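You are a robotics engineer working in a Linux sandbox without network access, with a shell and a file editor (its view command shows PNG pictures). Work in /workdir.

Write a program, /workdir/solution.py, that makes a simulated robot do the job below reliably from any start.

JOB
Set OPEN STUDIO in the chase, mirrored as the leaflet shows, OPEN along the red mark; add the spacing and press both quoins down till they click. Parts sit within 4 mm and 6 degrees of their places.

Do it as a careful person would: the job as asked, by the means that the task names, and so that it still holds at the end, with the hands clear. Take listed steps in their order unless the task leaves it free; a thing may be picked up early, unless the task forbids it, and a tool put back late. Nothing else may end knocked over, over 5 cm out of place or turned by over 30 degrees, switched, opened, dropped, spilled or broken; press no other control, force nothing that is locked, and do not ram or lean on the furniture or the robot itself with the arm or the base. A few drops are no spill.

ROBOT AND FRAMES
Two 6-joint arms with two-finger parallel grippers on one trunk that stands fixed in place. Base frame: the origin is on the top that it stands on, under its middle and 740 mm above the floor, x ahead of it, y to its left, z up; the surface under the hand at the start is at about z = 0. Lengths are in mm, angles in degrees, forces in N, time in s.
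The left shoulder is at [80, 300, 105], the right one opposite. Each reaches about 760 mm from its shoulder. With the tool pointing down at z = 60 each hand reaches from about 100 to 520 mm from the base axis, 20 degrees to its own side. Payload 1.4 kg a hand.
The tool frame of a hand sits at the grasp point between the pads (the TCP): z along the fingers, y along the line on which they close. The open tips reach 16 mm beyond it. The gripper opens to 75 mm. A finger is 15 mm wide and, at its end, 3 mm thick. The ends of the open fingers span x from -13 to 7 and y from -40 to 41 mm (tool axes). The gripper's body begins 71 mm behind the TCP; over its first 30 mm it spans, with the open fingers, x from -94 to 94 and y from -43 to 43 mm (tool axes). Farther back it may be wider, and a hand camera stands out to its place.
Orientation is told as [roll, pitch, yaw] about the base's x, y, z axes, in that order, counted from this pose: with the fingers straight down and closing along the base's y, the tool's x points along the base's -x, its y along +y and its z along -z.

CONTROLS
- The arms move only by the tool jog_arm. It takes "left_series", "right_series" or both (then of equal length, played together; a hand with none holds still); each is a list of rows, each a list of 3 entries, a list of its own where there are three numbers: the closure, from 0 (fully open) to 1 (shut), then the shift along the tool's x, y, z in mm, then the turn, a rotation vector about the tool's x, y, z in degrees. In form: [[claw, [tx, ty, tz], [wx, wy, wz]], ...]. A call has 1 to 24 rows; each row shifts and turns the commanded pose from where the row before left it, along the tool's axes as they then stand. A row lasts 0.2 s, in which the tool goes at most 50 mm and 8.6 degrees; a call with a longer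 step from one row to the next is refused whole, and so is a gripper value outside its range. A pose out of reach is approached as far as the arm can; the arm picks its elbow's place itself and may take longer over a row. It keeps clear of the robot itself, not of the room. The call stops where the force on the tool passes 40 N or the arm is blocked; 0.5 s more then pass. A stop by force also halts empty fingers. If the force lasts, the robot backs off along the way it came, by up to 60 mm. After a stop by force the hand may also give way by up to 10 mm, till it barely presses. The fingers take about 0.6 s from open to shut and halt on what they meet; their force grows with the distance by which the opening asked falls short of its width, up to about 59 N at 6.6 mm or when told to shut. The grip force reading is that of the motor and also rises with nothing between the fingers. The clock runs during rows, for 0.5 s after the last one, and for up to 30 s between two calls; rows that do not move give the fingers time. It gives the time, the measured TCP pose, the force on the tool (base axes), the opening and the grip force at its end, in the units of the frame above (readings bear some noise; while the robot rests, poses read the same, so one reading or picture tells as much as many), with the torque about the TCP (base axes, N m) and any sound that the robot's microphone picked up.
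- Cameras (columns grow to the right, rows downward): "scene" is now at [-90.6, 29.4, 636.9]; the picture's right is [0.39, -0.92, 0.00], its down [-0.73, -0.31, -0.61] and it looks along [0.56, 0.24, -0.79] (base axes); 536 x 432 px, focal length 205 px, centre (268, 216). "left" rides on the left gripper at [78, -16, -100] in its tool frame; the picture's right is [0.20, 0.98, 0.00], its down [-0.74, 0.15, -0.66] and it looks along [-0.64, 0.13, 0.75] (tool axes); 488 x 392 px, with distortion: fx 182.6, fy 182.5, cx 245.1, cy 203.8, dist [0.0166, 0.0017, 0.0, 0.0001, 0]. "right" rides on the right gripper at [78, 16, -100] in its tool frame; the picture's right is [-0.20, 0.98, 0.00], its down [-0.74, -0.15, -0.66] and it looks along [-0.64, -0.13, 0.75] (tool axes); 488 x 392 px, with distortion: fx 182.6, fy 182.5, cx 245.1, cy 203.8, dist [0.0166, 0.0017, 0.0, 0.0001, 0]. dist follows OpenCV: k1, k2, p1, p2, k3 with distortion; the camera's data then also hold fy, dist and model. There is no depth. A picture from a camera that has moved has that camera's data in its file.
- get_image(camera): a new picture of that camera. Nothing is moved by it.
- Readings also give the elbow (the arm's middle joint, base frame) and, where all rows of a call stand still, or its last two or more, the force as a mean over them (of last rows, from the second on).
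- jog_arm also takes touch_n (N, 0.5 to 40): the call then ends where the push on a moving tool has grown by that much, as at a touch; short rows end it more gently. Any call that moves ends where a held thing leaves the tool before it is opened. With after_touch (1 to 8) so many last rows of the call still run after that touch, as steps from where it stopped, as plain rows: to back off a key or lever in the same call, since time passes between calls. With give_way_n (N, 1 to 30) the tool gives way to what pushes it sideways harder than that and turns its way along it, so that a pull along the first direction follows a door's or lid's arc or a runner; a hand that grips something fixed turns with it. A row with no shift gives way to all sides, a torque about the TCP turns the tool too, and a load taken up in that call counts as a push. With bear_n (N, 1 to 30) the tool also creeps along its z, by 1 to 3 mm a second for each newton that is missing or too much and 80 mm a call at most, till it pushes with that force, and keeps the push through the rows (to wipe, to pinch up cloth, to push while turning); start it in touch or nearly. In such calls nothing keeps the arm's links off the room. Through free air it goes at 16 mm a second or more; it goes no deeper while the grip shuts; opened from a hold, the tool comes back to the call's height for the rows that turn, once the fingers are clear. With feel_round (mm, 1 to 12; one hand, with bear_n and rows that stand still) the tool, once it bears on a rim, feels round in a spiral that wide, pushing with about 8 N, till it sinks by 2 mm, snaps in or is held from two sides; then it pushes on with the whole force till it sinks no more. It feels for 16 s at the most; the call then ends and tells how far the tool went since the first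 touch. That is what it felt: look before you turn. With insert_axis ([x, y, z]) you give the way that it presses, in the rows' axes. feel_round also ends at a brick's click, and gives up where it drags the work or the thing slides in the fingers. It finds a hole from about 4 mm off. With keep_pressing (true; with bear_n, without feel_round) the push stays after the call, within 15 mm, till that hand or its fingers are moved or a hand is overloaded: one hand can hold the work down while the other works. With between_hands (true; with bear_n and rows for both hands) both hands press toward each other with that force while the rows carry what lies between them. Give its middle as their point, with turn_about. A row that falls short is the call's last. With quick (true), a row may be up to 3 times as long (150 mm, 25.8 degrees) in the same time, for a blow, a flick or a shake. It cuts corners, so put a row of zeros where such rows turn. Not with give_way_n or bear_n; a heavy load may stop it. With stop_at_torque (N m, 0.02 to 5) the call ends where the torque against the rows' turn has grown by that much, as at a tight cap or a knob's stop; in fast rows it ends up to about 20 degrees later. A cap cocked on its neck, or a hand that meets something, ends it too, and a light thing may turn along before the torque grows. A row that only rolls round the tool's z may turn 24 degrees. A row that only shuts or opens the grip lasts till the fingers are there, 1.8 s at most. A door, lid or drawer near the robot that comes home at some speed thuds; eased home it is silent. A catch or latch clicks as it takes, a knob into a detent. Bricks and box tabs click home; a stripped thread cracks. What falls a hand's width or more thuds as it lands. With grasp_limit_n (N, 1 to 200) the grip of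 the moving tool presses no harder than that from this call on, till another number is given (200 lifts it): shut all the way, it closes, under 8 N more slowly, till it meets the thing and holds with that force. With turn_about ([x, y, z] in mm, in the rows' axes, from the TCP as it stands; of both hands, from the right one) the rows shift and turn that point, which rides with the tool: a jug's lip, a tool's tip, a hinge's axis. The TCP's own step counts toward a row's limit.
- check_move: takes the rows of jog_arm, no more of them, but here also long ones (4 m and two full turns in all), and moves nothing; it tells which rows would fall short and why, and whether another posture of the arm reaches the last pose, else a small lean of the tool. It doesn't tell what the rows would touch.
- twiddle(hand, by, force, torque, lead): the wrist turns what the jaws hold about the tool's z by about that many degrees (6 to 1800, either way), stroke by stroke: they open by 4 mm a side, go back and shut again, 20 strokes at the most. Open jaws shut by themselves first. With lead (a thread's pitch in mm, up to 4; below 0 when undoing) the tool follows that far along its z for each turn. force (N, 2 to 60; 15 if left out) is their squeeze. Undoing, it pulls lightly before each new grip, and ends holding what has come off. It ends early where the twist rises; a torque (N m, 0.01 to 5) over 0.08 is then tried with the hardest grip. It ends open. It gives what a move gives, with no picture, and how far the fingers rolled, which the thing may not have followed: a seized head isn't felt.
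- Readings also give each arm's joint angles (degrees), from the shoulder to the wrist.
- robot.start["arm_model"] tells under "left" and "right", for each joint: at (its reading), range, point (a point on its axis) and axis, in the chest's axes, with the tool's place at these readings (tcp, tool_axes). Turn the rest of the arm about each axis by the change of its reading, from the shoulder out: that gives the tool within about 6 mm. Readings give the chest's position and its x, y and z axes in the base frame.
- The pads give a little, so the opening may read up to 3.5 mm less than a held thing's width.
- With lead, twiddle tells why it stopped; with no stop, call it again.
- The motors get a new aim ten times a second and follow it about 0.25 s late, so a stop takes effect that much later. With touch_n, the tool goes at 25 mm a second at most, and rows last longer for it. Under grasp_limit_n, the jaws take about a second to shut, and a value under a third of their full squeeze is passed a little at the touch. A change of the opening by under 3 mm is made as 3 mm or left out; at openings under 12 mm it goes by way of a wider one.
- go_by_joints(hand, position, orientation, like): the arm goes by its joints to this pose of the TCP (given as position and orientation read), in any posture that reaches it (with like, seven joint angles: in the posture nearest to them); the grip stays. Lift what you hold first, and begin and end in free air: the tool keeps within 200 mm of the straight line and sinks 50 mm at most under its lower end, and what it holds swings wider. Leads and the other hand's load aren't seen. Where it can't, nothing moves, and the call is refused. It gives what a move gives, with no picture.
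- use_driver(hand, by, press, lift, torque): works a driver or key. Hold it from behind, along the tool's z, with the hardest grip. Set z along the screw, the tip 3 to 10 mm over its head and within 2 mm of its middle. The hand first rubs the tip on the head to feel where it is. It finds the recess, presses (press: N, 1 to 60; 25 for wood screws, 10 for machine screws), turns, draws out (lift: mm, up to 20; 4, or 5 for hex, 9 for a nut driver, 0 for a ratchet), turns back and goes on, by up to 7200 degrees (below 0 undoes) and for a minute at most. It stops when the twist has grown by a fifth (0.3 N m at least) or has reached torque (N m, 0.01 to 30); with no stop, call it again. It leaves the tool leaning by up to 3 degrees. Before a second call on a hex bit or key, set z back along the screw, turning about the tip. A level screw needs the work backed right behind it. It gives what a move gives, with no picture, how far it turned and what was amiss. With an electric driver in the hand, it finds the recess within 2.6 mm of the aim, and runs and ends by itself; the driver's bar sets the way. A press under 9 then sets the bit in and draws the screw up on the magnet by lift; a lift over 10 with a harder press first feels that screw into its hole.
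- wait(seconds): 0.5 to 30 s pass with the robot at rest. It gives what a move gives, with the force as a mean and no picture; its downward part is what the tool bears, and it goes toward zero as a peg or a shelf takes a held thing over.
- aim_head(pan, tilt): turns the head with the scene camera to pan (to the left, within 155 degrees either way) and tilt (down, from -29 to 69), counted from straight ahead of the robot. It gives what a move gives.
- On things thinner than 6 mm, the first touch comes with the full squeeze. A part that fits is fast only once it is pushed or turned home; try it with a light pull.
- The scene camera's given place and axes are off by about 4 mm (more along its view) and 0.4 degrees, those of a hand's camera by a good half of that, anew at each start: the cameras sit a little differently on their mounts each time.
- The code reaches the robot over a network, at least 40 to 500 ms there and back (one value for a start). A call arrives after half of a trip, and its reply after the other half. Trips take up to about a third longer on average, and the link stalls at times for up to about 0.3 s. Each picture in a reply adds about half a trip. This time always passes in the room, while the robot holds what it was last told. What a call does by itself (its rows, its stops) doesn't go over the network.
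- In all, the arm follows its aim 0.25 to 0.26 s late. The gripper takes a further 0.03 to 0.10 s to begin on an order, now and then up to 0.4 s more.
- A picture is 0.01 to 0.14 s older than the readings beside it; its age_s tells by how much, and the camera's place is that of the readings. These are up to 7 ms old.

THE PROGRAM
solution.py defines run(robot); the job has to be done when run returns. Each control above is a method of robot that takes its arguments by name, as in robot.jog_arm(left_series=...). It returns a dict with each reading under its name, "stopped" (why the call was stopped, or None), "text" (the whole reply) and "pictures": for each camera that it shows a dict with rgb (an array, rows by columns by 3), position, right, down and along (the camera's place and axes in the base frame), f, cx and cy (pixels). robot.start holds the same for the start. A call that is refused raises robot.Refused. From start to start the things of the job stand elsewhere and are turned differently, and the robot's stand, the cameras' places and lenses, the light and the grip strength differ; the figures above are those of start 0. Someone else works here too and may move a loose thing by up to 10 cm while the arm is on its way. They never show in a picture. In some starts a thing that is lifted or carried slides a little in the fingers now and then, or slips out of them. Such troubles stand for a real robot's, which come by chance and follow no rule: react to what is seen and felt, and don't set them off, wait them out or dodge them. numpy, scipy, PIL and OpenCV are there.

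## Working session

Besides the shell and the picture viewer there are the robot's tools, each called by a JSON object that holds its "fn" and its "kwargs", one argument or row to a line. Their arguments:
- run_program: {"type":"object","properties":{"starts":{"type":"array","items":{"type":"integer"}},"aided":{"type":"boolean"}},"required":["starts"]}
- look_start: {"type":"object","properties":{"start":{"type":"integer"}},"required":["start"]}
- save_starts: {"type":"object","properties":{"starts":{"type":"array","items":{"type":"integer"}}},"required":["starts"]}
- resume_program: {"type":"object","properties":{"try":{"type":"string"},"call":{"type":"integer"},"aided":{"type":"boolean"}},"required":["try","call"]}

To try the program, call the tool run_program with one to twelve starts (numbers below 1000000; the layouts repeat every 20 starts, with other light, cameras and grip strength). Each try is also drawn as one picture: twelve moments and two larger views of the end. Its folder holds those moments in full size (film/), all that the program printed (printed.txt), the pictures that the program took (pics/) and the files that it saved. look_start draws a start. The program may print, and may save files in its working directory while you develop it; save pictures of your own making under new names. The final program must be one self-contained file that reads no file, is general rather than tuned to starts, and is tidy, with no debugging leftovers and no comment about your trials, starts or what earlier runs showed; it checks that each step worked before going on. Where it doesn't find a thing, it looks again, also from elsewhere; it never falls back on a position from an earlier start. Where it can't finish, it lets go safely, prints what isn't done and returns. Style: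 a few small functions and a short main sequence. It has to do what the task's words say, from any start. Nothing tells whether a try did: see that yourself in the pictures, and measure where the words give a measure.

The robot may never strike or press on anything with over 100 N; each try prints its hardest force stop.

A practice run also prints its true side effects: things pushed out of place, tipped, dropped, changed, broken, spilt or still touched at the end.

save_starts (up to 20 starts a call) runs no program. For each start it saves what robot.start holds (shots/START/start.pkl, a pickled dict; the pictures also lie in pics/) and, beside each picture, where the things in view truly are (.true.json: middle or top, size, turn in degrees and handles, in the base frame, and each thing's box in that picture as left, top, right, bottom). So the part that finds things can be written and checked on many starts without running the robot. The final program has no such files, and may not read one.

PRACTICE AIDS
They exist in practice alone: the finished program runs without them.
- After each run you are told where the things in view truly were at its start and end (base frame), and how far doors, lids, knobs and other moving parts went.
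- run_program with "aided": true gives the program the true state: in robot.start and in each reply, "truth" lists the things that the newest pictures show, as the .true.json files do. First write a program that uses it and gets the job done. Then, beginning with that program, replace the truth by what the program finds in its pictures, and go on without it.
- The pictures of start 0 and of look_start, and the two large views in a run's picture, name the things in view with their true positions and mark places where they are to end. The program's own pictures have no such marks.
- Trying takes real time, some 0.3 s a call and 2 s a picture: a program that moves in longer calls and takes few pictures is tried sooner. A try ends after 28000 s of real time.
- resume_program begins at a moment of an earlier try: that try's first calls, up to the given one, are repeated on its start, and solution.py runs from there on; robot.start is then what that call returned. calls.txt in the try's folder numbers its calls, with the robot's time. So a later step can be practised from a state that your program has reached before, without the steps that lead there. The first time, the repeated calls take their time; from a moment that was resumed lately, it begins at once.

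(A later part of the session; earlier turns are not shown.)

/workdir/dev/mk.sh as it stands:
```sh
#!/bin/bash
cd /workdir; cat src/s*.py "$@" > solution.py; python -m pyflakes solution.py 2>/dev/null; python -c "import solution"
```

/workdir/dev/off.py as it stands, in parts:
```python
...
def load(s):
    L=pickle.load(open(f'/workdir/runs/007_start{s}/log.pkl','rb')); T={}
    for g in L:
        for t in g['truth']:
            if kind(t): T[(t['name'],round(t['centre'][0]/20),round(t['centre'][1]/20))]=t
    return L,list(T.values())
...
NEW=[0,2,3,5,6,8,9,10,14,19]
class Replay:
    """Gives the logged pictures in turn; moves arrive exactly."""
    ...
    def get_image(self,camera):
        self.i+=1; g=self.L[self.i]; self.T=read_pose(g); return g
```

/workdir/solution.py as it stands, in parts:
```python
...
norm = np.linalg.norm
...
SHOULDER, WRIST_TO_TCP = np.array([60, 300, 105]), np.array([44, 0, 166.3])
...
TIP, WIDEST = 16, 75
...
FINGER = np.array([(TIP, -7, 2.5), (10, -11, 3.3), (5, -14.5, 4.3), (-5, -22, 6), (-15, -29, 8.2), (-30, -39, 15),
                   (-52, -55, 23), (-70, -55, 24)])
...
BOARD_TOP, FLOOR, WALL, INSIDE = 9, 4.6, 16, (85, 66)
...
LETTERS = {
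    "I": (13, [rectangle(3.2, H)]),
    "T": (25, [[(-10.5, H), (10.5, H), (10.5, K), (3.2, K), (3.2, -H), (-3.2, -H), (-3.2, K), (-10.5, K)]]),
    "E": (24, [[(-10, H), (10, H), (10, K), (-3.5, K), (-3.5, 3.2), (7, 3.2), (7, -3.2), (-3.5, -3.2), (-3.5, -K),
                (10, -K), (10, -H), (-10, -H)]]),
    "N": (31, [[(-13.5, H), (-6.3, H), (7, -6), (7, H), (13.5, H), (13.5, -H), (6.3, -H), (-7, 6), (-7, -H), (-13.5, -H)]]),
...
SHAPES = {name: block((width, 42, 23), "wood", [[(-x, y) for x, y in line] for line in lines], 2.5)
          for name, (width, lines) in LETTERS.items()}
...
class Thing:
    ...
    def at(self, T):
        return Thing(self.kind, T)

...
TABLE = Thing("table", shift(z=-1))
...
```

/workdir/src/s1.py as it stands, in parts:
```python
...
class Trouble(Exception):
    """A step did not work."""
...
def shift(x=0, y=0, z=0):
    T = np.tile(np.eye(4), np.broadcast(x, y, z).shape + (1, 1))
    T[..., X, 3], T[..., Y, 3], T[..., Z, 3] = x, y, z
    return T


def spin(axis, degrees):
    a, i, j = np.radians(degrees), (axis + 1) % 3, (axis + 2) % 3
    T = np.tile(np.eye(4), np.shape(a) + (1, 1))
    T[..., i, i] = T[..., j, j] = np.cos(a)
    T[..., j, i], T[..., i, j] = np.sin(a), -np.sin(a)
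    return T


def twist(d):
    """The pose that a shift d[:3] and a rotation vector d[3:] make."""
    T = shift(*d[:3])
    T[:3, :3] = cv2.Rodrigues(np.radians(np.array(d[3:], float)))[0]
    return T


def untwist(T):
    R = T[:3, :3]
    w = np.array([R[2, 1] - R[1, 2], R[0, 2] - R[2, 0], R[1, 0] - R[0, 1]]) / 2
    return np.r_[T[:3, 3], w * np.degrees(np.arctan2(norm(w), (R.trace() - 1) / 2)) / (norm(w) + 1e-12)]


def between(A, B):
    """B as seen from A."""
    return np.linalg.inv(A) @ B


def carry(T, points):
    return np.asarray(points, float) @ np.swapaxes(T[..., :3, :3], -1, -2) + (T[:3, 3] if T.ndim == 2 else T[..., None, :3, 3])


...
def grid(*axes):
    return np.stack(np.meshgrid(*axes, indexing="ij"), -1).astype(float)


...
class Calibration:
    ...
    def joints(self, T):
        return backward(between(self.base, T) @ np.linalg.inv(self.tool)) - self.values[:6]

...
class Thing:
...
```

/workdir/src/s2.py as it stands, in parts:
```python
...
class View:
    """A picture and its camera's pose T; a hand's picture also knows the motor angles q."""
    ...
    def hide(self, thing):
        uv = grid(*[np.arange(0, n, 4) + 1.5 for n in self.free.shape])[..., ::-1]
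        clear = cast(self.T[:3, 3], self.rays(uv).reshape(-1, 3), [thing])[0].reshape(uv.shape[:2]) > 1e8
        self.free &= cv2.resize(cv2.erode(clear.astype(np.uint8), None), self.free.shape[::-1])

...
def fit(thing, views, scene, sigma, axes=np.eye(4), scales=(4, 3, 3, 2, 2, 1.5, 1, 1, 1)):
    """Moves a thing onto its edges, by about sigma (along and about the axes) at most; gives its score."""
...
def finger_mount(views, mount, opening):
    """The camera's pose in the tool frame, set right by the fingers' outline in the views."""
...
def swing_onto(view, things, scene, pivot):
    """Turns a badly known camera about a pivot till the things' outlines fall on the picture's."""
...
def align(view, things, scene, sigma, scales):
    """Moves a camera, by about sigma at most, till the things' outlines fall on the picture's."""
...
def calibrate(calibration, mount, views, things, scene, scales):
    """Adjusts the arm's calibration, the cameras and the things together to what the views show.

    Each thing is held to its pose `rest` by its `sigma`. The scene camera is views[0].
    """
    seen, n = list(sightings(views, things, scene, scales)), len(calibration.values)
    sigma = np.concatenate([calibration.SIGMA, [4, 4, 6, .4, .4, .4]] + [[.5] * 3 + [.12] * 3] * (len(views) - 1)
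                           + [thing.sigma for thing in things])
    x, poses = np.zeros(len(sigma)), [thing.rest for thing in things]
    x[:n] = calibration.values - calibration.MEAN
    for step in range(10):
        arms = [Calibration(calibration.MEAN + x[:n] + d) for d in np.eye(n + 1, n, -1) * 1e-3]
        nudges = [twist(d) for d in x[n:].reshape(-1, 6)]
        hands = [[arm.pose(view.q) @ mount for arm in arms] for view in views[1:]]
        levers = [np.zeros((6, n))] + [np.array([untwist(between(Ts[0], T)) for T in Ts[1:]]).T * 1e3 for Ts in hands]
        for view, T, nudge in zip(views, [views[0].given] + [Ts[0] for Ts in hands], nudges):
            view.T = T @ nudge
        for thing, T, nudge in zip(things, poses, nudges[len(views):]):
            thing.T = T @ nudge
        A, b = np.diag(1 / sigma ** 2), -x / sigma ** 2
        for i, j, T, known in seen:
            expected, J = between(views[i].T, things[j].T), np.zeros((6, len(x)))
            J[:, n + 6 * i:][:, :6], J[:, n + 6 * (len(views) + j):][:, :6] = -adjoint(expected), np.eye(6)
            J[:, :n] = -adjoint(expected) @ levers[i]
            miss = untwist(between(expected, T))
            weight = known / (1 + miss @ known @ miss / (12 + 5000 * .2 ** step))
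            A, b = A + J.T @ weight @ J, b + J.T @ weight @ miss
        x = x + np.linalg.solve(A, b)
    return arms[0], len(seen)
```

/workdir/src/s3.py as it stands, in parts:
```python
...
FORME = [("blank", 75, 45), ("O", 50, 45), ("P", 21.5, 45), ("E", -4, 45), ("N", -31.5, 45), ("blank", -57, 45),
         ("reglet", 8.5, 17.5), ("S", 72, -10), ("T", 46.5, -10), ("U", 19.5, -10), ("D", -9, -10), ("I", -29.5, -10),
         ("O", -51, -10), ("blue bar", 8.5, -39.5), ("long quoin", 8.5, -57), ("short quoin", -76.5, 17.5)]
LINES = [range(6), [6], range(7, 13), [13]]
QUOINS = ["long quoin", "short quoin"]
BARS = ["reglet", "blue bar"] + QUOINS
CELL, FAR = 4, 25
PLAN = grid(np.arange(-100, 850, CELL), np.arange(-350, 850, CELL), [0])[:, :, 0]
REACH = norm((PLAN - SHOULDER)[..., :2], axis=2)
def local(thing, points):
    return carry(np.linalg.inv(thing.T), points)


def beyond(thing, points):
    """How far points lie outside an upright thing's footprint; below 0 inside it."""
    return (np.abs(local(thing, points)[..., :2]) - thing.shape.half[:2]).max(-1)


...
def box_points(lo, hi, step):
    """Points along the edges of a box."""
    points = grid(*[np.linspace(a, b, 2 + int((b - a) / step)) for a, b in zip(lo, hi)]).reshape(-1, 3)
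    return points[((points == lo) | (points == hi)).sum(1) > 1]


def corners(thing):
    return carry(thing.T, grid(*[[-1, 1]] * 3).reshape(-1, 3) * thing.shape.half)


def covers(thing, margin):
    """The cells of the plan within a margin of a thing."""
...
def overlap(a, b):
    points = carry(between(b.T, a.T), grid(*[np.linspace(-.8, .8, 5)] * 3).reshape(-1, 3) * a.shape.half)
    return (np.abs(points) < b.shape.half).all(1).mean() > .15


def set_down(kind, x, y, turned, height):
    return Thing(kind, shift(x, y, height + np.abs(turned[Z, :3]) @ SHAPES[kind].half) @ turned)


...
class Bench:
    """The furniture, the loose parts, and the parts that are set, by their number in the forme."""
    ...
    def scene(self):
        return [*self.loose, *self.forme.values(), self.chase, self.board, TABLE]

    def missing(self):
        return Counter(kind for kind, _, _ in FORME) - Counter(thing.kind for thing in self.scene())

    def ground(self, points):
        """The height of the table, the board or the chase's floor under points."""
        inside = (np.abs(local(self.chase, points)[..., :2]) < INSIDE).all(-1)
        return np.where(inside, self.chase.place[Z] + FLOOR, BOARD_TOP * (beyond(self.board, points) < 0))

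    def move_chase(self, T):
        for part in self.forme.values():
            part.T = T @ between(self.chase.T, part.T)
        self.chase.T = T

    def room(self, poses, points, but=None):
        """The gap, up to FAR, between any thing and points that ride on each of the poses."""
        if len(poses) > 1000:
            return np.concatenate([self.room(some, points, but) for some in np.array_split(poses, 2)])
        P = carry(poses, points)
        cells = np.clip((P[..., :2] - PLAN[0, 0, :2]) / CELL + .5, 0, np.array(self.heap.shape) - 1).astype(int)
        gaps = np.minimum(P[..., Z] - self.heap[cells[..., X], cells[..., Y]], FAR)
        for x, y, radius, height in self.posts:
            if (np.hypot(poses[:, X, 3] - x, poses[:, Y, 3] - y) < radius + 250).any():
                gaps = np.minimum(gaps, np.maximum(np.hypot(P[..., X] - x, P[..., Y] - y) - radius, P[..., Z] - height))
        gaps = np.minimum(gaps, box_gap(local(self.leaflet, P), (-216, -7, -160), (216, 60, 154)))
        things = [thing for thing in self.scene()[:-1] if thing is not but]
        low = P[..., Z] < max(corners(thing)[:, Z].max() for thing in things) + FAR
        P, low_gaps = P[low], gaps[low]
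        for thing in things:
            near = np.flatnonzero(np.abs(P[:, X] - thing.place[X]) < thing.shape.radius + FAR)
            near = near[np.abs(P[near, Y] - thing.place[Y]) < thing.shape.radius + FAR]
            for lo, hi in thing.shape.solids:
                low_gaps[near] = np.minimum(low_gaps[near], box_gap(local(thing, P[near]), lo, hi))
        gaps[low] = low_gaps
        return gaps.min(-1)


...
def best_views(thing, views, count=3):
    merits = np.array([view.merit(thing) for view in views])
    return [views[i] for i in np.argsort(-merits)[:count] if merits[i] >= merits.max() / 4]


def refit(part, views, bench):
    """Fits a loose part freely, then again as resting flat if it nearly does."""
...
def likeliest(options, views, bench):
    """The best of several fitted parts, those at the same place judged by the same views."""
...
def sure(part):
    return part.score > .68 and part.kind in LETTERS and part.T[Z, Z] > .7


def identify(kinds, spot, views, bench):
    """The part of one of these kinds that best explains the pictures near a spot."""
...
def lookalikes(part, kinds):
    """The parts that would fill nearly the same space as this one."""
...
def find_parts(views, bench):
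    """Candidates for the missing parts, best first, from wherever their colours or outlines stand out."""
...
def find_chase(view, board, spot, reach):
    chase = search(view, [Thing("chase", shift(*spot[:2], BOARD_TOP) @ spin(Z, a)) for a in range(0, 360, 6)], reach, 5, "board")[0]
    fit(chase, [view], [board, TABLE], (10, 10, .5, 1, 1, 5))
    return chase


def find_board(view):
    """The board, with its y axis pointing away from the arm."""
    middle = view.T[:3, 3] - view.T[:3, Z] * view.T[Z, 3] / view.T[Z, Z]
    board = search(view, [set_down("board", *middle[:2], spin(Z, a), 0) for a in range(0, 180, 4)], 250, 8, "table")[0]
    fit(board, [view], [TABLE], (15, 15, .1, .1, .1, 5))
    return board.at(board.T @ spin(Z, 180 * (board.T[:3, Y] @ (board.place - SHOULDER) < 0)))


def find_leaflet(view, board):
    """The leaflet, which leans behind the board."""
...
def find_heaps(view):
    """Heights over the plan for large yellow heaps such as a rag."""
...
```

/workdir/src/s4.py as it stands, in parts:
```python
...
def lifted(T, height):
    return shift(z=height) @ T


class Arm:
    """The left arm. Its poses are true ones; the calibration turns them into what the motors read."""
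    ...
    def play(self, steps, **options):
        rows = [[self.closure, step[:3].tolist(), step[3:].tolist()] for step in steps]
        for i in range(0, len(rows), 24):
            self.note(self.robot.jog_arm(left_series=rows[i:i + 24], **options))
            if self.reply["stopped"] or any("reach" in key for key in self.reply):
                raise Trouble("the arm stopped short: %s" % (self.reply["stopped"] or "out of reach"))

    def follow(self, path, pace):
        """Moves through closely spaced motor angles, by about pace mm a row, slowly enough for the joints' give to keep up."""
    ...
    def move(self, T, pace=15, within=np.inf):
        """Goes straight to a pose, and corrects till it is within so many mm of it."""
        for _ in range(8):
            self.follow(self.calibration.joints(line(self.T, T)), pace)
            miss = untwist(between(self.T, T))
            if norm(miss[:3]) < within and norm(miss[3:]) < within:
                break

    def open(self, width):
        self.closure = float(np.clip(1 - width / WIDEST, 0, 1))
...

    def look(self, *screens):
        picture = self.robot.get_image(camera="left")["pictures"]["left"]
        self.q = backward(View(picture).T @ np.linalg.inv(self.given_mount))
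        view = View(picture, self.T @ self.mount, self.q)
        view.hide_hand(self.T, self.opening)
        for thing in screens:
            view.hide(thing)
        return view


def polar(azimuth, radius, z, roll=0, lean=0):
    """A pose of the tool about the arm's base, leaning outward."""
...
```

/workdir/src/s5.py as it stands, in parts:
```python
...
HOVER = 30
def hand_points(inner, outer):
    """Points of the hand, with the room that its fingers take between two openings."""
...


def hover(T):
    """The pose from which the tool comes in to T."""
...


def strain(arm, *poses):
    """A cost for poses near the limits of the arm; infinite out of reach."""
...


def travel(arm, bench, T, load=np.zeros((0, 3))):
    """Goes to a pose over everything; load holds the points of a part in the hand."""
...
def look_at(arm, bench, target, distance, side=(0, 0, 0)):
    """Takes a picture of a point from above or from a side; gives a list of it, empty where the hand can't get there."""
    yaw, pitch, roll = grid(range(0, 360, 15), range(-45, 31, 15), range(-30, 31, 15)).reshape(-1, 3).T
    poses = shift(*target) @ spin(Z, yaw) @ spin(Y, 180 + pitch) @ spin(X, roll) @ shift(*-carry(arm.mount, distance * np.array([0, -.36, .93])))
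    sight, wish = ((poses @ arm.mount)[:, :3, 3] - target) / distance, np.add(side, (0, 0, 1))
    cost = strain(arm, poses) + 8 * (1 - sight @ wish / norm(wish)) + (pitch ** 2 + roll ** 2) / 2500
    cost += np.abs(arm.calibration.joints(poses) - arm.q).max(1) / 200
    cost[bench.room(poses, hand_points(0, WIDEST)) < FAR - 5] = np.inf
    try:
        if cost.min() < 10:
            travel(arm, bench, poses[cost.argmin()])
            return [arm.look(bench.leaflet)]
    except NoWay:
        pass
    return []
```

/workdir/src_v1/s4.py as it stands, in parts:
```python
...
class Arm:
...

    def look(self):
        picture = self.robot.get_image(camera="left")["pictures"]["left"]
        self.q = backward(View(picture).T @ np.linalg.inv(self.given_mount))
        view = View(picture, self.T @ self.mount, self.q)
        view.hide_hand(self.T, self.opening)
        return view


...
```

```bash
cd /workdir; cat > src/s6.py <<'E'


# ---------------------------------------------------------------- taking stock

def find_feet(arm, bench):
    """Finds the furniture and calibrates the arm on it; gives the pictures taken."""
    arm.follow(np.linspace(arm.q, arm.calibration.joints(polar(95, 260, 140)), 40), 40)
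    overview = View(arm.robot.get_image(camera="scene")["pictures"]["scene"])
    overview.given = overview.T
    board = bench.board = find_board(overview)
    chase = bench.chase = find_chase(overview, board, board.place, 300)
    bench.leaflet, bench.heap = find_leaflet(overview, board), find_heaps(overview)
    board.rest, board.sigma = board.T, (20, 20, .05, .02, .02, 3)
    chase.rest, chase.sigma = chase.T, (20, 20, 1.5, 2, 2, 5)
    x, y, _ = chase.place - SHOULDER
    views = []
    for turn, out, z, roll in [(25, 0, 130, -70), (10, -40, 150, 0), (0, 40, 115, 0), (-10, -30, 125, 20), (-25, 0, 130, 70)]:
        travel(arm, bench, polar(np.degrees(np.arctan2(y, x)) + turn, np.clip(np.hypot(x, y), 250, 320) + out, z, roll))
        views.append(arm.look())
    arm.mount = finger_mount(views, arm.mount, arm.opening)
    for view in views:
        tool = arm.calibration.pose(view.q)
        view.T = tool @ arm.mount
        swing_onto(view, [chase, board], bench.scene(), tool)
        align(view, [chase, board], bench.scene(), (10, 10, 10, 3, 3, 3), (6, 5, 4, 4, 3, 3, 2, 2, 2))
    for more in (False, True):
        views += survey(arm, bench, 0) if more else []
        for scales in (3, 2, 2, 1.5, 1, 1), (1.5, 1, 1):
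            arm.calibration = calibrate(arm.calibration, arm.mount, [overview] + views, [chase, board], bench.scene(), scales)
        bench.leaflet, bench.heap = find_leaflet(overview, board), find_heaps(overview)
    fit(bench.leaflet, [overview] + views, [board, TABLE], (20, 20, 3, 3, .1, 4), scales=(12, 12, 8, 8, 6, 4, 3, 2, 2))
    return views


def survey(arm, bench, attempt):
    """Pictures of the board and the table around it; each attempt takes them from elsewhere."""
    arm.open(WIDEST)
    views, (du, dv) = [], [(0, 0), (80, -50), (-60, 20)][attempt % 3]
    for row, v in enumerate((90, -60, -210)):
        for u in (-330, -165, 0, 165, 330)[::1 - 2 * (row % 2)]:
            target = carry(bench.board.T, (u + du, v + dv, 10))
            if norm(target - SHOULDER) > 170 and norm(target) > 130:
                views += look_at(arm, bench, target, 220)
    return views


def study(arm, bench, part, views=()):
    """Looks closely at a part from both sides and decides anew what it is and how it rests."""
    arm.open(WIDEST)
    length = part.T[:3, X if part.kind in BARS else Y]
    side = .8 * (np.cross(length, (0, 0, 1)) if abs(length[Z]) < .7 else part.T[:3, Z])
    distance = 130 + part.shape.radius
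    views = [*views, *look_at(arm, bench, part.place, distance, side), *look_at(arm, bench, part.place, distance, -side)]
    kinds = [kind for kind in bench.missing() if (kind in BARS) == (part.kind in BARS)]
    if not views or not kinds:
        return None
    options = [identify(kinds, part.place, views, bench)]
    for model in part, options[0]:
        fresh = [option for option in lookalikes(model, kinds) if model is part or not overlap(model, part)]
        options += [refit(option, best_views(model, views), bench) for option in fresh]
    part = likeliest(options, views, bench)
    return part if part.score > .55 and not any(overlap(part, other) for other in bench.scene()[:-3]) else None


def still_there(part, views, bench):
    """Whether the views show a part at or near its known place, which they correct."""
    views, before = best_views(part, views), part.place
    return fit(part, views, bench.scene(), (4, 4, .3, .5, .5, 4), bench.chase.T) > .45 and norm(part.place - before) < 10


def sight_chase(bench, views, *held):
    """Corrects the chase's place, and with it the forme's."""
    chase = bench.chase.at(bench.chase.T)
    if fit(chase, best_views(chase, views), [*held, *bench.scene()[:-3], bench.board], (4, 4, .7, .5, .5, 3)) < .4:
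        raise Trouble("the chase is not where it was")
    bench.move_chase(chase.T)


def take_stock(arm, bench, views):
    """Forgets the parts that the views no longer show, and finds those that are missing."""
    for view in views:
        view.hide(bench.leaflet)
    try:
        sight_chase(bench, views)
    except Trouble:
        bench.move_chase(find_chase(best_views(bench.chase, views)[0], bench.board, bench.chase.place, 130).T)
        sight_chase(bench, views)
    bench.loose = [part for part in bench.loose if still_there(part, views, bench)]
    bench.forme = {number: part for number, part in bench.forme.items() if still_there(part, views, bench)}
    for part in find_parts(views, bench) if bench.missing() else []:
        if any((kind in BARS) == (part.kind in BARS) for kind in bench.missing()):
            part = part if sure(part) and part.kind in bench.missing() else study(arm, bench, part, views)
            bench.loose += [part] * bool(part)
E
cat > src/s7.py <<'E'


# ---------------------------------------------------------------- choosing how to hold a part

PAD, SPARE, REGRASP = shift(-1.5, 0, 11), 12, 4
FINGER_FACE = np.array([(x, 0, z) for z in range(-9, 16, 2) for x in np.arange(5.5, np.interp(-z, -FINGER[:, 0], FINGER[:, 1]), -2)])


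def grasps(kind):
    """The poses of the tool in a part's frame that hold it, the widths they close on, and how poorly each holds."""
    shape, found = SHAPES[kind], []
    lo, hi, _ = shape.boxes[0]
    turns = (spin(Y, np.arange(0, 360, 10))[:, None] @ spin(Z, np.array([0, 180])) @ np.linalg.inv(PAD)).reshape(-1, 4, 4)
    for axis in np.flatnonzero(shape.half < 25):
        frame, others = np.eye(4)[:, [(axis + 2) % 3, axis, (axis + 1) % 3, 3]], np.arange(3) != axis
        spots = grid(*[[0] if i == axis else [-35, -15, 0, 15, 35] if hi[i] > 25 else np.linspace(lo[i] + 4, hi[i] - 4, 3) for i in range(3)])
        G = (shift(*spots.reshape(-1, 3).T)[:, None] @ frame @ turns).reshape(-1, 4, 4)
        face = carry(G, FINGER_FACE)[..., others]
        touching = ((face > lo[others]) & (face < hi[others])).all(-1)
        lever = norm((face * touching[..., None]).sum(1), axis=1) / touching.sum(1)
        cost = np.maximum(60 - touching.sum(1), 0) ** 2 / 900 + (lever / 25) ** 2 + 2 * (axis == Z and kind in LETTERS)
        clear = carry(np.linalg.inv(G), corners(Thing(kind, np.eye(4))))[..., Z].min(1) > -45
        found.append((G[clear], np.full(clear.sum(), 2 * shape.half[axis]), cost[clear]))
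    return [np.concatenate(column) for column in zip(*found)]


def awkwardness(arm, bench, poses, widths, spare, but=None):
    """A cost for having the fingers at poses, opened by spare more than the widths; infinite where they can't be."""
    lean = np.degrees(np.arccos(np.clip(-poses[..., Z, Z], -1, 1)))
    cost = np.where(lean < 61, (lean / 35) ** 2, np.inf)
    cost[cost < np.inf] += strain(arm, poses[cost < np.inf], hover(poses[cost < np.inf]))
    for width in np.unique(widths):
        for back in (0, 15):
            some = (cost < np.inf) & (widths == width)
            room = bench.room(poses[some] @ shift(z=-back), hand_points(width, width + spare), but)
            cost[some] += np.where(room > 1, np.maximum(5 - room, 0) ** 2 / 6, np.inf)
    return cost


def resting_poses(bench, part):
    """Poses at two free spots in which a part can be put down to be taken anew, and how shaky each is."""
    taken = bench.heap > 0
    for thing in [*bench.scene()[:-2], bench.leaflet]:
        taken |= covers(thing, 0) & (thing is not part)
    edge = beyond(bench.board, PLAN)
    free = np.minimum(CELL * cv2.distanceTransform(1 - taken.astype(np.uint8), cv2.DIST_L2, 5), np.minimum(np.abs(edge) + 10, 215 - edge))
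    free = np.minimum(free, norm(PLAN, axis=2) - 100) - part.shape.radius
    poses = []
    for radius in (280, 380):
        spot = PLAN.reshape(-1, 3)[(np.minimum(free, 60) - ((REACH - radius) / 16) ** 2).argmax()]
        for face, yaw in itertools.product([np.eye(4), spin(X, 90), spin(X, -90), spin(Y, 90), spin(Y, -90)], range(0, 360, 20)):
            poses.append(set_down(part.kind, *spot[:2], spin(Z, yaw) @ face, bench.ground(spot)).T)
    poses = np.array(poses)
    return poses, np.abs(poses[:, Z, :3]) @ part.shape.half / 25


class Plan:
    """How to take a part, and where to put it down on the way, so as to bring it to one of its goals."""

    def __init__(self, arm, bench, part, goals):
        G, widths, poor = grasps(part.kind)
        slants = grid(*[[0, -10, 10, -20, 20]] * 2).reshape(-1, 2)
        approaches = G @ (PAD @ spin(X, slants[:, 0]) @ spin(Z, slants[:, 1]) @ np.linalg.inv(PAD))[:, None]
        take = awkwardness(arm, bench, part.T @ approaches, widths, SPARE, part) + poor
        take += ((norm(slants, axis=1) * part.shape.radius / 220) ** 2)[:, None]
        self.stops, self.after = goals, np.zeros(len(goals))
        onward = direct = awkwardness(arm, bench, goals[:, None] @ G, widths, 3, part).min(0)
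        if (take + direct).min() > REGRASP + 1 + (poor + direct).min():
            rests, shaky = resting_poses(bench, part)
            handling = awkwardness(arm, bench, rests[:, None] @ G, widths, SPARE, part)
            for _ in range(3):
                after = REGRASP + shaky + (handling + poor + onward).min(1)
                onward = np.minimum(direct, (handling + after[:, None]).min(0))
            self.stops, self.after = np.r_[goals, rests], np.r_[self.after, after]
        self.cost = (take + onward).min()
        slant, best = np.unravel_index((take + onward).argmin(), take.shape)
        self.part, self.grasp, self.approach, self.width = part, G[best], approaches[slant, best], widths[best]
        self.spare = SPARE + norm(slants[slant]) / 2

    def next_stop(self, arm, bench, grasp):
        """The number of the best stop for the part as it really is held."""
        cost = awkwardness(arm, bench, self.stops @ grasp, self.width, 3) + self.after
        if cost.min() == np.inf:
            raise Trouble("the %s can't be put down as it is held" % self.part.kind)
        return cost.argmin()
E
cat > src/s8.py <<'E'


# ---------------------------------------------------------------- setting the forme

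SIDE_GAP, END_GAP, QUOIN_DROP, OVERSHOOT = 5, 8, 8.5, 2


def home(number):
    """A part's pose in the chase when the job is done."""
    kind, u, v = FORME[number]
    return shift(u, v, FLOOR + SHAPES[kind].half[Z]) @ spin(Z, 90 * (kind == "short quoin"))


def symmetries(kind):
    turns = [np.eye(4)] + [spin(Z, 180)] * (kind not in LETTERS or kind in "OINS")
    return np.array(turns + [turn @ spin(X, 180) for turn in turns if SHAPES[kind].mask is None])


def offset(bench, number):
    """How far a set part is from its home, along and about the chase's axes."""
    pose = between(bench.chase.T, bench.forme[number].T)
    turns = pose @ symmetries(FORME[number][0]) @ np.linalg.inv(home(number))
    return np.r_[pose[:3, 3] - home(number)[:3, 3], untwist(max(turns, key=lambda T: T.trace()))[3:]]


def landing(bench, number):
    """The poses in the chase to which a part is lowered: clear of the others, or for a quoin just inside its gap."""
    if FORME[number][0] in QUOINS:
        return shift(z=QUOIN_DROP) @ home(number) @ symmetries(FORME[number][0])
    behind = [offset(bench, n)[X] for n in bench.forme if n == number - 1 and FORME[n][2] == FORME[number][2]]
    return shift(min([0] + behind) - SIDE_GAP, -END_GAP) @ home(number) @ symmetries(FORME[number][0])


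def pick_up(arm, bench, plan):
    """Takes a loose part as planned and lifts it; gives the tool's pose in the part's frame."""
    part = plan.part
    arm.open(plan.width + plan.spare)
    travel(arm, bench, hover(part.T @ plan.approach))
    there = still_there(part, [arm.look()], bench)
    bench.loose.remove(part)
    if not there:
        raise Trouble("the %s is not where it was" % part.kind)
    T = part.T @ plan.approach
    arm.move(T @ shift(z=-25), within=1.2)
    arm.move(T, 8, within=1.5)
    miss = untwist(between(T, arm.T))
    arm.open(0)
    if not -5 < arm.opening - plan.width < 1.5:
        raise Trouble("the fingers missed the %s" % part.kind)
    arm.move(lifted(arm.T, HOVER))
    return plan.grasp @ twist(miss * (1, 0, 1, 0, 1, 0))


def bring(arm, bench, plan, grasp):
    """Carries the held part over its next stop, looking whether it slid; gives the stop's number and the grasp."""
    stop, shape = None, plan.part.shape
    for _ in range(3):
        if stop == (stop := plan.next_stop(arm, bench, grasp)):
            break
        travel(arm, bench, hover(plan.stops[stop] @ grasp), carry(np.linalg.inv(grasp), box_points(-shape.half, shape.half, 12)))
        view = arm.look()
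        held = plan.part.at(arm.T @ np.linalg.inv(grasp))
        fit(held, [view], bench.scene(), (3, .3, 2, .4, 6, .4), arm.T)
        grasp = between(held.T, arm.T)
        if plan.after[stop] == 0:
            sight_chase(bench, [view], held)
    return stop, grasp


def lower(arm, T, depth):
    arm.move(lifted(T, 28), within=1.2)
    arm.move(lifted(T, 4), 10, within=1)
    arm.move(lifted(T, -depth), 5)


def let_go(arm, width):
    arm.open(width + 4)
    T = arm.T
    arm.move(T @ shift(z=-25), 8)
    arm.move(hover(T))


def set_part(arm, bench, number):
    """Brings a part into the chase, turning it or fetching it nearer on the way if need be."""
    kind = FORME[number][0]
    for _ in range(6):
        plans = [Plan(arm, bench, part, bench.chase.T @ landing(bench, number)) for part in bench.loose if part.kind == kind]
        plan = min(plans, key=lambda plan: plan.cost, default=None)
        if not plan or plan.cost == np.inf:
            raise Trouble("the %s %s" % (kind, "can't be taken" if plan else "is missing"))
        stop, grasp = bring(arm, bench, plan, pick_up(arm, bench, plan))
        if plan.after[stop] == 0:
            return put_in(arm, bench, number, landing(bench, number)[stop], grasp, plan.width)
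        lower(arm, plan.stops[stop] @ grasp, OVERSHOOT)
        let_go(arm, plan.width)
        bench.loose.append(plan.part.at(plan.stops[stop]))
        part = study(arm, bench, bench.loose.pop())
        bench.loose += [part] * bool(part)
    raise Trouble("the %s did not come right" % kind)


def put_in(arm, bench, number, pose, grasp, width):
    """Lowers the held part into the chase, slides it against its neighbour and checks that it stays there."""
    kind, u, _ = FORME[number]
    lower(arm, bench.chase.T @ pose @ grasp, 0 if kind in QUOINS else 1)
    if kind in QUOINS:
        pose = shift(z=2 - QUOIN_DROP) @ pose
    else:
        pose = shift(u - pose[X, 3]) @ pose
        arm.move(bench.chase.T @ shift(OVERSHOOT, 0, -1) @ pose @ grasp, 4)
    let_go(arm, width)
    bench.forme[number] = Thing(kind, bench.chase.T @ pose)
    inspect(arm, bench, [number])


def inspect(arm, bench, numbers):
    """Measures set parts from where the hand is."""
    view = arm.look()
    sight_chase(bench, [view])
    for number in numbers:
        if not still_there(bench.forme[number], [view], bench):
            raise Trouble("the %s is not where it was put" % bench.forme.pop(number).kind)


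def fingertip(arm, bench, frames, but=None):
    """The best pose of the shut fingers with their tips at one of the frames, closing along its y axis."""
    turns = spin(Y, np.arange(150, 211, 15))[:, None] @ spin(Z, np.array([0, 180])) @ shift(z=-TIP)
    poses = frames[:, None, None] @ turns
    cost = awkwardness(arm, bench, poses, 0, 0, but)
    if cost.min() == np.inf:
        raise Trouble("no room for the fingertips")
    return poses[np.unravel_index(cost.argmin(), cost.shape)]


def push(arm, bench, number, axis):
    """Pushes a set part home along an axis of the chase with the shut fingertips."""
    part, way, clearance = bench.forme[number], np.eye(3)[axis], 3
    spot = local(bench.chase, part.place) - way * (part.shape.half[axis] + 4 + clearance)
    T = fingertip(arm, bench, bench.chase.T @ shift(*spot[:2], FLOOR + np.array([8, 13.5])) @ spin(Z, 90 * (axis == X)))
    stroke = bench.chase.T[:3, axis] * (clearance - offset(bench, number)[axis] + OVERSHOOT)
    arm.open(0)
    travel(arm, bench, lifted(T, 25))
    arm.move(lifted(T, 18), within=1)
    arm.move(T, 8)
    arm.move(shift(*stroke) @ T, 4)
    arm.move(shift(*stroke * .4) @ T, 6)
    arm.move(lifted(arm.T, 25))
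    part.T = shift(*-bench.chase.T[:3, axis] * offset(bench, number)[axis]) @ part.T


def close_up(arm, bench, line):
    """Pushes the parts of a line home till none stands out."""
    for _ in range(4):
        pushes = [(number, Y) for number in line if offset(bench, number)[Y] < -.8]
        pushes += [(line[-1], X)] * (offset(bench, line[-1])[X] < -1.2)
        if not pushes:
            break
        for number, axis in pushes:
            push(arm, bench, number, axis)
        travel(arm, bench, lifted(arm.T, 30))
        arm.open(WIDEST)
        views = look_at(arm, bench, carry(bench.chase.T, (8, FORME[line[0]][2], 25)), 170)
        inspect(arm, bench, line)


def press(arm, bench, number):
    """Presses a quoin down by its ribs till it clicks."""
    quoin = bench.forme[number]
    T = fingertip(arm, bench, quoin.T @ shift(z=[quoin.shape.half[Z] + 8]) @ spin(Z, np.array([0, 90])))
    arm.open(0)
    travel(arm, bench, lifted(T, 20))
    arm.move(T, 8, within=1)
    arm.move(lifted(T, -8), 4)
    arm.play([np.zeros(6)] * 12, bear_n=30)
    print(arm.reply["text"])
    arm.move(lifted(T, 30))
    bench.clicked.add(number)


def work(arm, bench):
    for number, (kind, _, _) in enumerate(FORME):
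        if number not in bench.forme:
            set_part(arm, bench, number)
        for line in LINES:
            if number == line[-1]:
                close_up(arm, bench, line)
        if kind in QUOINS and number not in bench.clicked:
            press(arm, bench, number)


def run(robot):
    arm, bench = Arm(robot), Bench(robot)
    views = find_feet(arm, bench)
    for attempt in range(1, 4):
        try:
            take_stock(arm, bench, views)
            return work(arm, bench)
        except Trouble as trouble:
            print(trouble)
            arm.open(arm.opening + 8)
            arm.move(lifted(arm.T, 50))
            views = survey(arm, bench, attempt)
E
python - <<'E'
def sub(f,a,b):
    s=open(f).read(); assert s.count(a)==1,(f,a,s.count(a)); open(f,'w').write(s.replace(a,b))
sub('src/s2.py','return arms[0], len(seen)','return arms[0]')
sub('src/s5.py','''            return [arm.look(bench.leaflet)]''','''            return [arm.look()]''')
sub('src/s4.py','def look(self, *screens):','def look(self):')
sub('src/s4.py','''        for thing in screens:
            view.hide(thing)
''','')
sub('src/s3.py','''        if len(poses) > 1000:
            return np.concatenate([self.room(some, points, but) for some in np.array_split(poses, 2)])
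''','''        if len(poses) > 500:
            return np.concatenate([self.room(some, points, but) for some in np.array_split(poses, 2)])
''')
E
cat > tmp/p1.py <<'E'
exec(open('/workdir/dev/off.py').read())
def job(s):
    arm,b0,ov,views,T=pickle.load(open(f'tmp/cal{s}.pkl','rb')); P=pickle.load(open(f'tmp/parts{s}.pkl','rb'))
    bench=Bench(Replay(s)); bench.chase=chase=b0.chase.at(b0.chase.T); bench.board=board=b0.board.at(b0.board.T)
    bench.leaflet=leaf=find_leaflet(ov,board); bench.heap=find_heaps(ov)
    for p in P:
        if p.kind in bench.missing() and p.score>.56: bench.loose.append(p.at(p.T))
    o='%d: '%s; t0=time.time()
    for n,(k,u,v) in enumerate(FORME):
        plans=[Plan(arm,bench,p,chase.T@landing(bench,n)) for p in bench.loose if p.kind==k]
        if plans:
            pl=min(plans,key=lambda p:p.cost); bench.loose.remove(pl.part)
            if pl.cost<np.inf:
                st=pl.next_stop(arm,bench,pl.grasp)
                o+=' %s %.1f%s%s'%(k.split()[0],pl.cost,'R' if pl.after[st] else '','s%d'%(2*(pl.spare-SPARE)) if pl.spare>SPARE else '')
            else: o+=' %s INF'%k
        bench.forme[n]=Thing(k,chase.T@(shift(0,-END_GAP)if k not in QUOINS else np.eye(4))@home(n))
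        for line in LINES:
            if n==line[-1]:
                for m in line:
                    try: fingertip(arm,bench,chase.T@shift(*(local(chase,bench.forme[m].place)-(0,bench.forme[m].shape.half[Y]+7,0))[:2],FLOOR+np.array([8,13.5])))
                    except Trouble: o+=' NOPUSH%d'%m
                    bench.forme[m].T=chase.T@home(m)
    print(o,'%.0fs'%(time.time()-t0),flush=True)
if __name__=='__main__':
    with Pool(2) as p: p.map(job,[int(a) for a in sys.argv[1:]] or NEW,1)
E
python tmp/p1.py
```

```text
0:  blank 0.7 O 0.7 E 0.6 N 0.9 blank 0.7 reglet 2.7 S 1.4 T 1.4 U 3.3s10 D 3.0 I 11.3Rs10 O 1.4 blue 2.7 long 2.4 12s
2:  blank 1.2 O 1.2 P 7.2R E 2.3 N 1.1 blank INF reglet 30.5R S 1.4 T 2.4 U 9.0R I 4.0 O 2.8 blue 3.2 long 21.1R short 23.6R 25s
3:  blank 1.2 O 1.7 P 8.1R E 1.7 N 4.0 blank 2.1 reglet 2.8 S 1.4 T 6.5R D 2.4 I 1.9 blue 2.8 long 2.4 short 21.6R 16s
5:  blank 0.7 O 0.9 P 15.3R E 0.6 N 1.8 blank 1.2 reglet 2.7 S 2.9 T 1.7 U 1.5 D 2.4 I 8.4R O 1.5 blue 2.8 long 2.4 14s
6:  blank 2.5 O 0.6 P 9.8R E 1.7 N 4.3 reglet 2.8 S 1.4 T 1.9 U 16.0R D 7.0R I 9.1R O 1.7 blue 2.8 long 2.7 short 27.3R 22s
8:  blank 0.8 O 2.1 P 1.1 N 3.7 blank 1.2 reglet 2.8 S 1.4 T 1.4 U 7.9R D 7.2R I 9.5R O 3.2 blue 2.8 short 28.8R 20s
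9:  blank 0.8 O 0.9 P 3.7s10 E 5.3s10 N 3.6s10 blank 1.8 reglet 35.4Rs10 S 2.4 T 6.6R U 3.4s10 D 6.7R I 8.6R O 1.9 blue 2.8 long 2.6 short quoin INF 21s
10:  blank 1.4 O 0.6 P 2.9s10 E 1.6 N 2.1 blank 1.9 reglet 2.7 S 1.4 T 1.4 U 8.9R D 8.5R I 16.5R O 2.1 blue 2.8 long 2.3 short 20.9R 21s
14:  blank 1.5 O 0.9 P 7.5R E 1.9 N 0.8 blank 7.6R reglet 2.8 S 1.4 T 2.4 U 11.1Rs10 D 5.7s10 I 8.6R O 1.4 blue 2.8 long 2.4 short 26.4R 28s
19:  blank 0.7 O 1.0 P 8.3R E 4.8 N 0.9 blank 1.7 reglet 3.0 S 1.5 T 1.6 U 1.6 D 5.9R I 3.9s10 O 7.6R blue 2.7 long 2.3 short 24.8Rs10 24s
```

```bash
cd /workdir; cat > dev/spy.py <<'E'


# ---- dev harness
import pickle as _pk, time as _time, traceback as _tb
np.set_printoptions(precision=1, suppress=True, linewidth=220)
_log = open('log.txt', 'w'); _S = dict(t=0, n=0, truth={}, pics=[], t0=_time.time(), calls=[])
def say(*a): print('[%d c%d r%d]' % (_S['t'], _S['n'], _time.time() - _S['t0']), *a, file=_log, flush=True)
class Spy:
    def __init__(self, robot): self.robot, self.start, self.Refused, self.last = robot, robot.start, robot.Refused, robot.start
    def jog_arm(self, **k):
        _S['n'] += 1; r = self.last = self.robot.jog_arm(**k); _S['t'] = r.get('t', 0)
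        _S['calls'].append((_S['n'], k, {a: b for a, b in r.items() if a.startswith('left') or a in ('t', 'stopped', 'text')}))
        extra = [a for a in r if not a.startswith(('left_', 'right_', 'chest', 'head')) and a not in ('t', 'stopped', 'text', 'pictures', 'truth')]
        if r['stopped'] or extra: say('   !', r['stopped'], {a: r[a] for a in extra})
        return r
    def get_image(self, **k):
        _S['n'] += 1; g = self.robot.get_image(**k); g.update({a: v for a, v in self.last.items() if a not in g}); g['call'] = _S['n']
        for p in g['pictures'].values(): p['rgb'] = np.asarray(p['rgb'])
        _S['pics'].append(g); _S['truth'] = g.get('truth', []); return g
    def __getattr__(self, name):
        def call(**k):
            _S['n'] += 1; return getattr(self.robot, name)(**k)
        return call
def _yaw(T): return np.degrees(np.arctan2(T[1, 0], T[0, 0]))
def _tilt(T): return np.degrees(np.arccos(np.clip(T[2, 2], -1, 1)))
def _d(p): return 'None' if p is None else '%s %s y%.0f t%.0f s%.2f' % (p.kind, p.place, _yaw(p.T), _tilt(p.T), getattr(p, 'score', -1))
def _wrap(name, before=None, after=None):
    f = globals()[name]
    def g(*a, **k):
        x = before(*a, **k) if before else None
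        r = f(*a, **k)
        if after: after(r, x, *a, **k)
        return r
    globals()[name] = g
def _pack(arm, bench):
    th = lambda p: (p.kind, p.T)
    return dict(cal=arm.calibration.values, mount=arm.mount, given=arm.given_mount, closure=arm.closure, board=th(bench.board), chase=th(bench.chase), leaflet=th(bench.leaflet),
                loose=[th(p) for p in bench.loose], forme={n: th(p) for n, p in bench.forme.items()}, clicked=set(bench.clicked), heap=bench.heap.astype(np.float16), posts=bench.posts)
_states = {}
def _snap(arm, bench, *a, **k):
    _states[_S['n']] = _pack(arm, bench); _S['arm'], _S['bench'] = arm, bench
def _look(self, _f=Arm.look):
    v = _f(self); v.call = _S['n']; _S['pics'][-1].update(T=v.T, tool=self.T, opening=self.opening); return v
Arm.look = _look
def _move(self, T, pace=15, within=np.inf, _f=Arm.move):
    n = _S['n']; r = _f(self, T, pace, within); m = untwist(between(self.T, T))
    _S.setdefault('moves', []).append((_S['n'], _S['n'] - n, within, m, T))
    if _S['n'] - n > 4: say('   move calls', _S['n'] - n, m)
    return r
Arm.move = _move
_wrap('find_feet', None, lambda r, x, arm, bench: say('feet', arm.calibration.values, _d(bench.chase)))
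_wrap('find_parts', None, lambda r, x, *a: say('candidates', '; '.join(map(_d, r))))
_wrap('study', lambda arm, bench, part, *a: (_snap(arm, bench), _d(part))[1], lambda r, x, *a: say('  study', x, '->', _d(r)))
_wrap('take_stock', lambda arm, bench, views: (_snap(arm, bench), say('stock views', [v.call for v in views])), lambda r, x, arm, bench, views: say('stock missing', dict(bench.missing())))
_wrap('set_part', lambda arm, bench, n: (_snap(arm, bench), say('SET', n, FORME[n][0])), lambda r, x, arm, bench, n: n in bench.forme and say('  offset', offset(bench, n), 's%.2f' % bench.forme[n].score))
_wrap('pick_up', lambda arm, bench, plan: (plan.part.T, say('  pick', _d(plan.part), 'cost %.1f spare %.0f lean %.0f' % (plan.cost, plan.spare, 180 - _tilt(plan.part.T @ plan.approach)), 'pad', carry(plan.grasp, PAD[:3, 3])))[0],
      lambda r, x, arm, bench, plan: say('  held %.1f/%.0f' % (arm.opening, plan.width), 'seen', untwist(between(x, plan.part.T)), 's%.2f' % plan.part.score, 'miss', untwist(between(plan.grasp, r))))
_wrap('bring', None, lambda r, x, arm, bench, plan, grasp: say('  stop', r[0], 'after %.1f' % plan.after[r[0]], 'slid', untwist(between(grasp, r[1]))))
_wrap('sight_chase', lambda bench, *a: bench.chase.T, lambda r, x, bench, *a: say('    chase', untwist(between(x, bench.chase.T)), bench.chase.place, 'y%.1f t%.1f' % (_yaw(bench.chase.T), _tilt(bench.chase.T))))
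_wrap('push', lambda arm, bench, n, axis, *a: say('  push', n, axis, offset(bench, n)))
_wrap('close_up', lambda arm, bench, line: (_snap(arm, bench), say('CLOSE', line)), lambda r, x, arm, bench, line: say('  closed', *[offset(bench, n)[[0, 1, 5]] for n in line if n in bench.forme]))
_wrap('press', lambda arm, bench, n: (_snap(arm, bench), say('PRESS', n)))
_print = print
def print(*a, **k):
    if 'file' not in k: say('PRINT', *a)
    _print(*a, **k)
_run = run
def run(robot):
    try:
        _run(Spy(robot))
    except Exception:
        say(_tb.format_exc()); _print(_tb.format_exc()[-600:])
    finally:
        say('END'); _pk.dump(dict(start=robot.start, pics=_S['pics'], states=_states, calls=_S['calls'], moves=_S.get('moves')), open('log.pkl', 'wb'))
E
dev/mk.sh dev/spy.py
```

```text
(no output)
```

{"fn": "run_program", "kwargs": {
  "starts": [4],
  "aided": true
}}

```text
start 4: the program ran to its end; ended at 808 s after 374 calls; force stops 0; side effects: none; picture: runs/014_start4/film.png
truly, at the start (base frame, mm): type chase middle [301.0, 210.0, 17.0], turned 149.0 degrees; blank spacing block middle [554.0, 433.0, 18.0], turned -56.0 degrees; letter o block middle [378.0, 5.0, 21.0], turned 130.0 degrees; letter p block middle [458.0, 285.0, 21.0], turned -115.0 degrees; letter e block middle [484.0, 357.0, 21.0], turned 49.0 degrees; letter n block middle [248.0, -99.0, 21.0], turned -173.0 degrees; blank spacing block middle [343.0, 457.0, 9.0], turned -174.0 degrees; letter s block middle [401.0, 354.0, 21.0], turned -179.0 degrees; letter t block middle [458.0, 96.0, 21.0], turned -16.0 degrees; letter u block middle [540.0, 302.0, 21.0], turned -135.0 degrees; letter d block middle [494.0, 483.0, 21.0], turned 79.0 degrees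; letter i block middle [636.0, 316.0, 21.0], turned 3.0 degrees; letter o block middle [484.0, 578.0, 12.0], turned 47.0 degrees; pale wooden reglet middle [213.0, 13.0, 18.0], turned -135.0 degrees; blue furniture bar middle [183.0, 43.0, 18.0], turned -135.0 degrees; long quoin middle [152.0, 73.0, 20.0], turned -135.0 degrees
truly, at the end (base frame, mm): type chase middle [301.0, 210.0, 17.0], turned 149.0 degrees; blank spacing block middle [337.0, 145.0, 22.0], turned -31.0 degrees; letter o block middle [241.0, 203.0, 25.0], turned 149.0 degrees; letter p block middle [265.0, 187.0, 25.0], turned 149.0 degrees; letter e block middle [287.0, 175.0, 25.0], turned 149.0 degrees; letter n block middle [311.0, 161.0, 25.0], turned 149.0 degrees; blank spacing block middle [220.0, 215.0, 22.0], turned 149.0 degrees; letter s block middle [401.0, 354.0, 21.0], turned -179.0 degrees; letter t block middle [457.0, 96.0, 21.0], turned -16.0 degrees; letter u block middle [540.0, 302.0, 21.0], turned -135.0 degrees; letter i block middle [636.0, 316.0, 21.0], turned 3.0 degrees; pale wooden reglet middle [213.0, 13.0, 18.0], turned -135.0 degrees; blue furniture bar middle [183.0, 43.0, 18.0], turned -135.0 degrees; long quoin middle [152.0, 73.0, 20.0], turned -135.0 degrees; short quoin middle [103.0, 146.0, 8.0], turned -66.0 degrees; type board middle [363.0, 174.0, 5.0], turned -135.0 degrees
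the blank is not where it was put
the blank is not where it was
ution.py", line 884, in move
    self.follow(self.calibration.joints(line(self.T, T)), pace)
    ~~~~~~~~~~~^^^^^^^^^^^^^^^^^^^^^^^^^^^^^^^^^^^^^^^^^^^^^^^^
  File "solution.py", line 879, in follow
    self.play([untwist(between(a, b)) for a, b in zip(aims, aims[1:])] + [np.zeros(6)] * (1 + bool(ease)))
    ~~~~~~~~~^^^^^^^^^^^^^^^^^^^^^^^^^^^^^^^^^^^^^^^^^^^^^^^^^^^^^^^^^^^^^^^^^^^^^^^^^^^^^^^^^^^^^^^^^^^^^
  File "solution.py", line 867, in play
    raise Trouble("the arm stopped short: %s" % (self.reply["stopped"] or "out of reach"))
<run_path>.Trouble: the arm stopped short: out of reach
```

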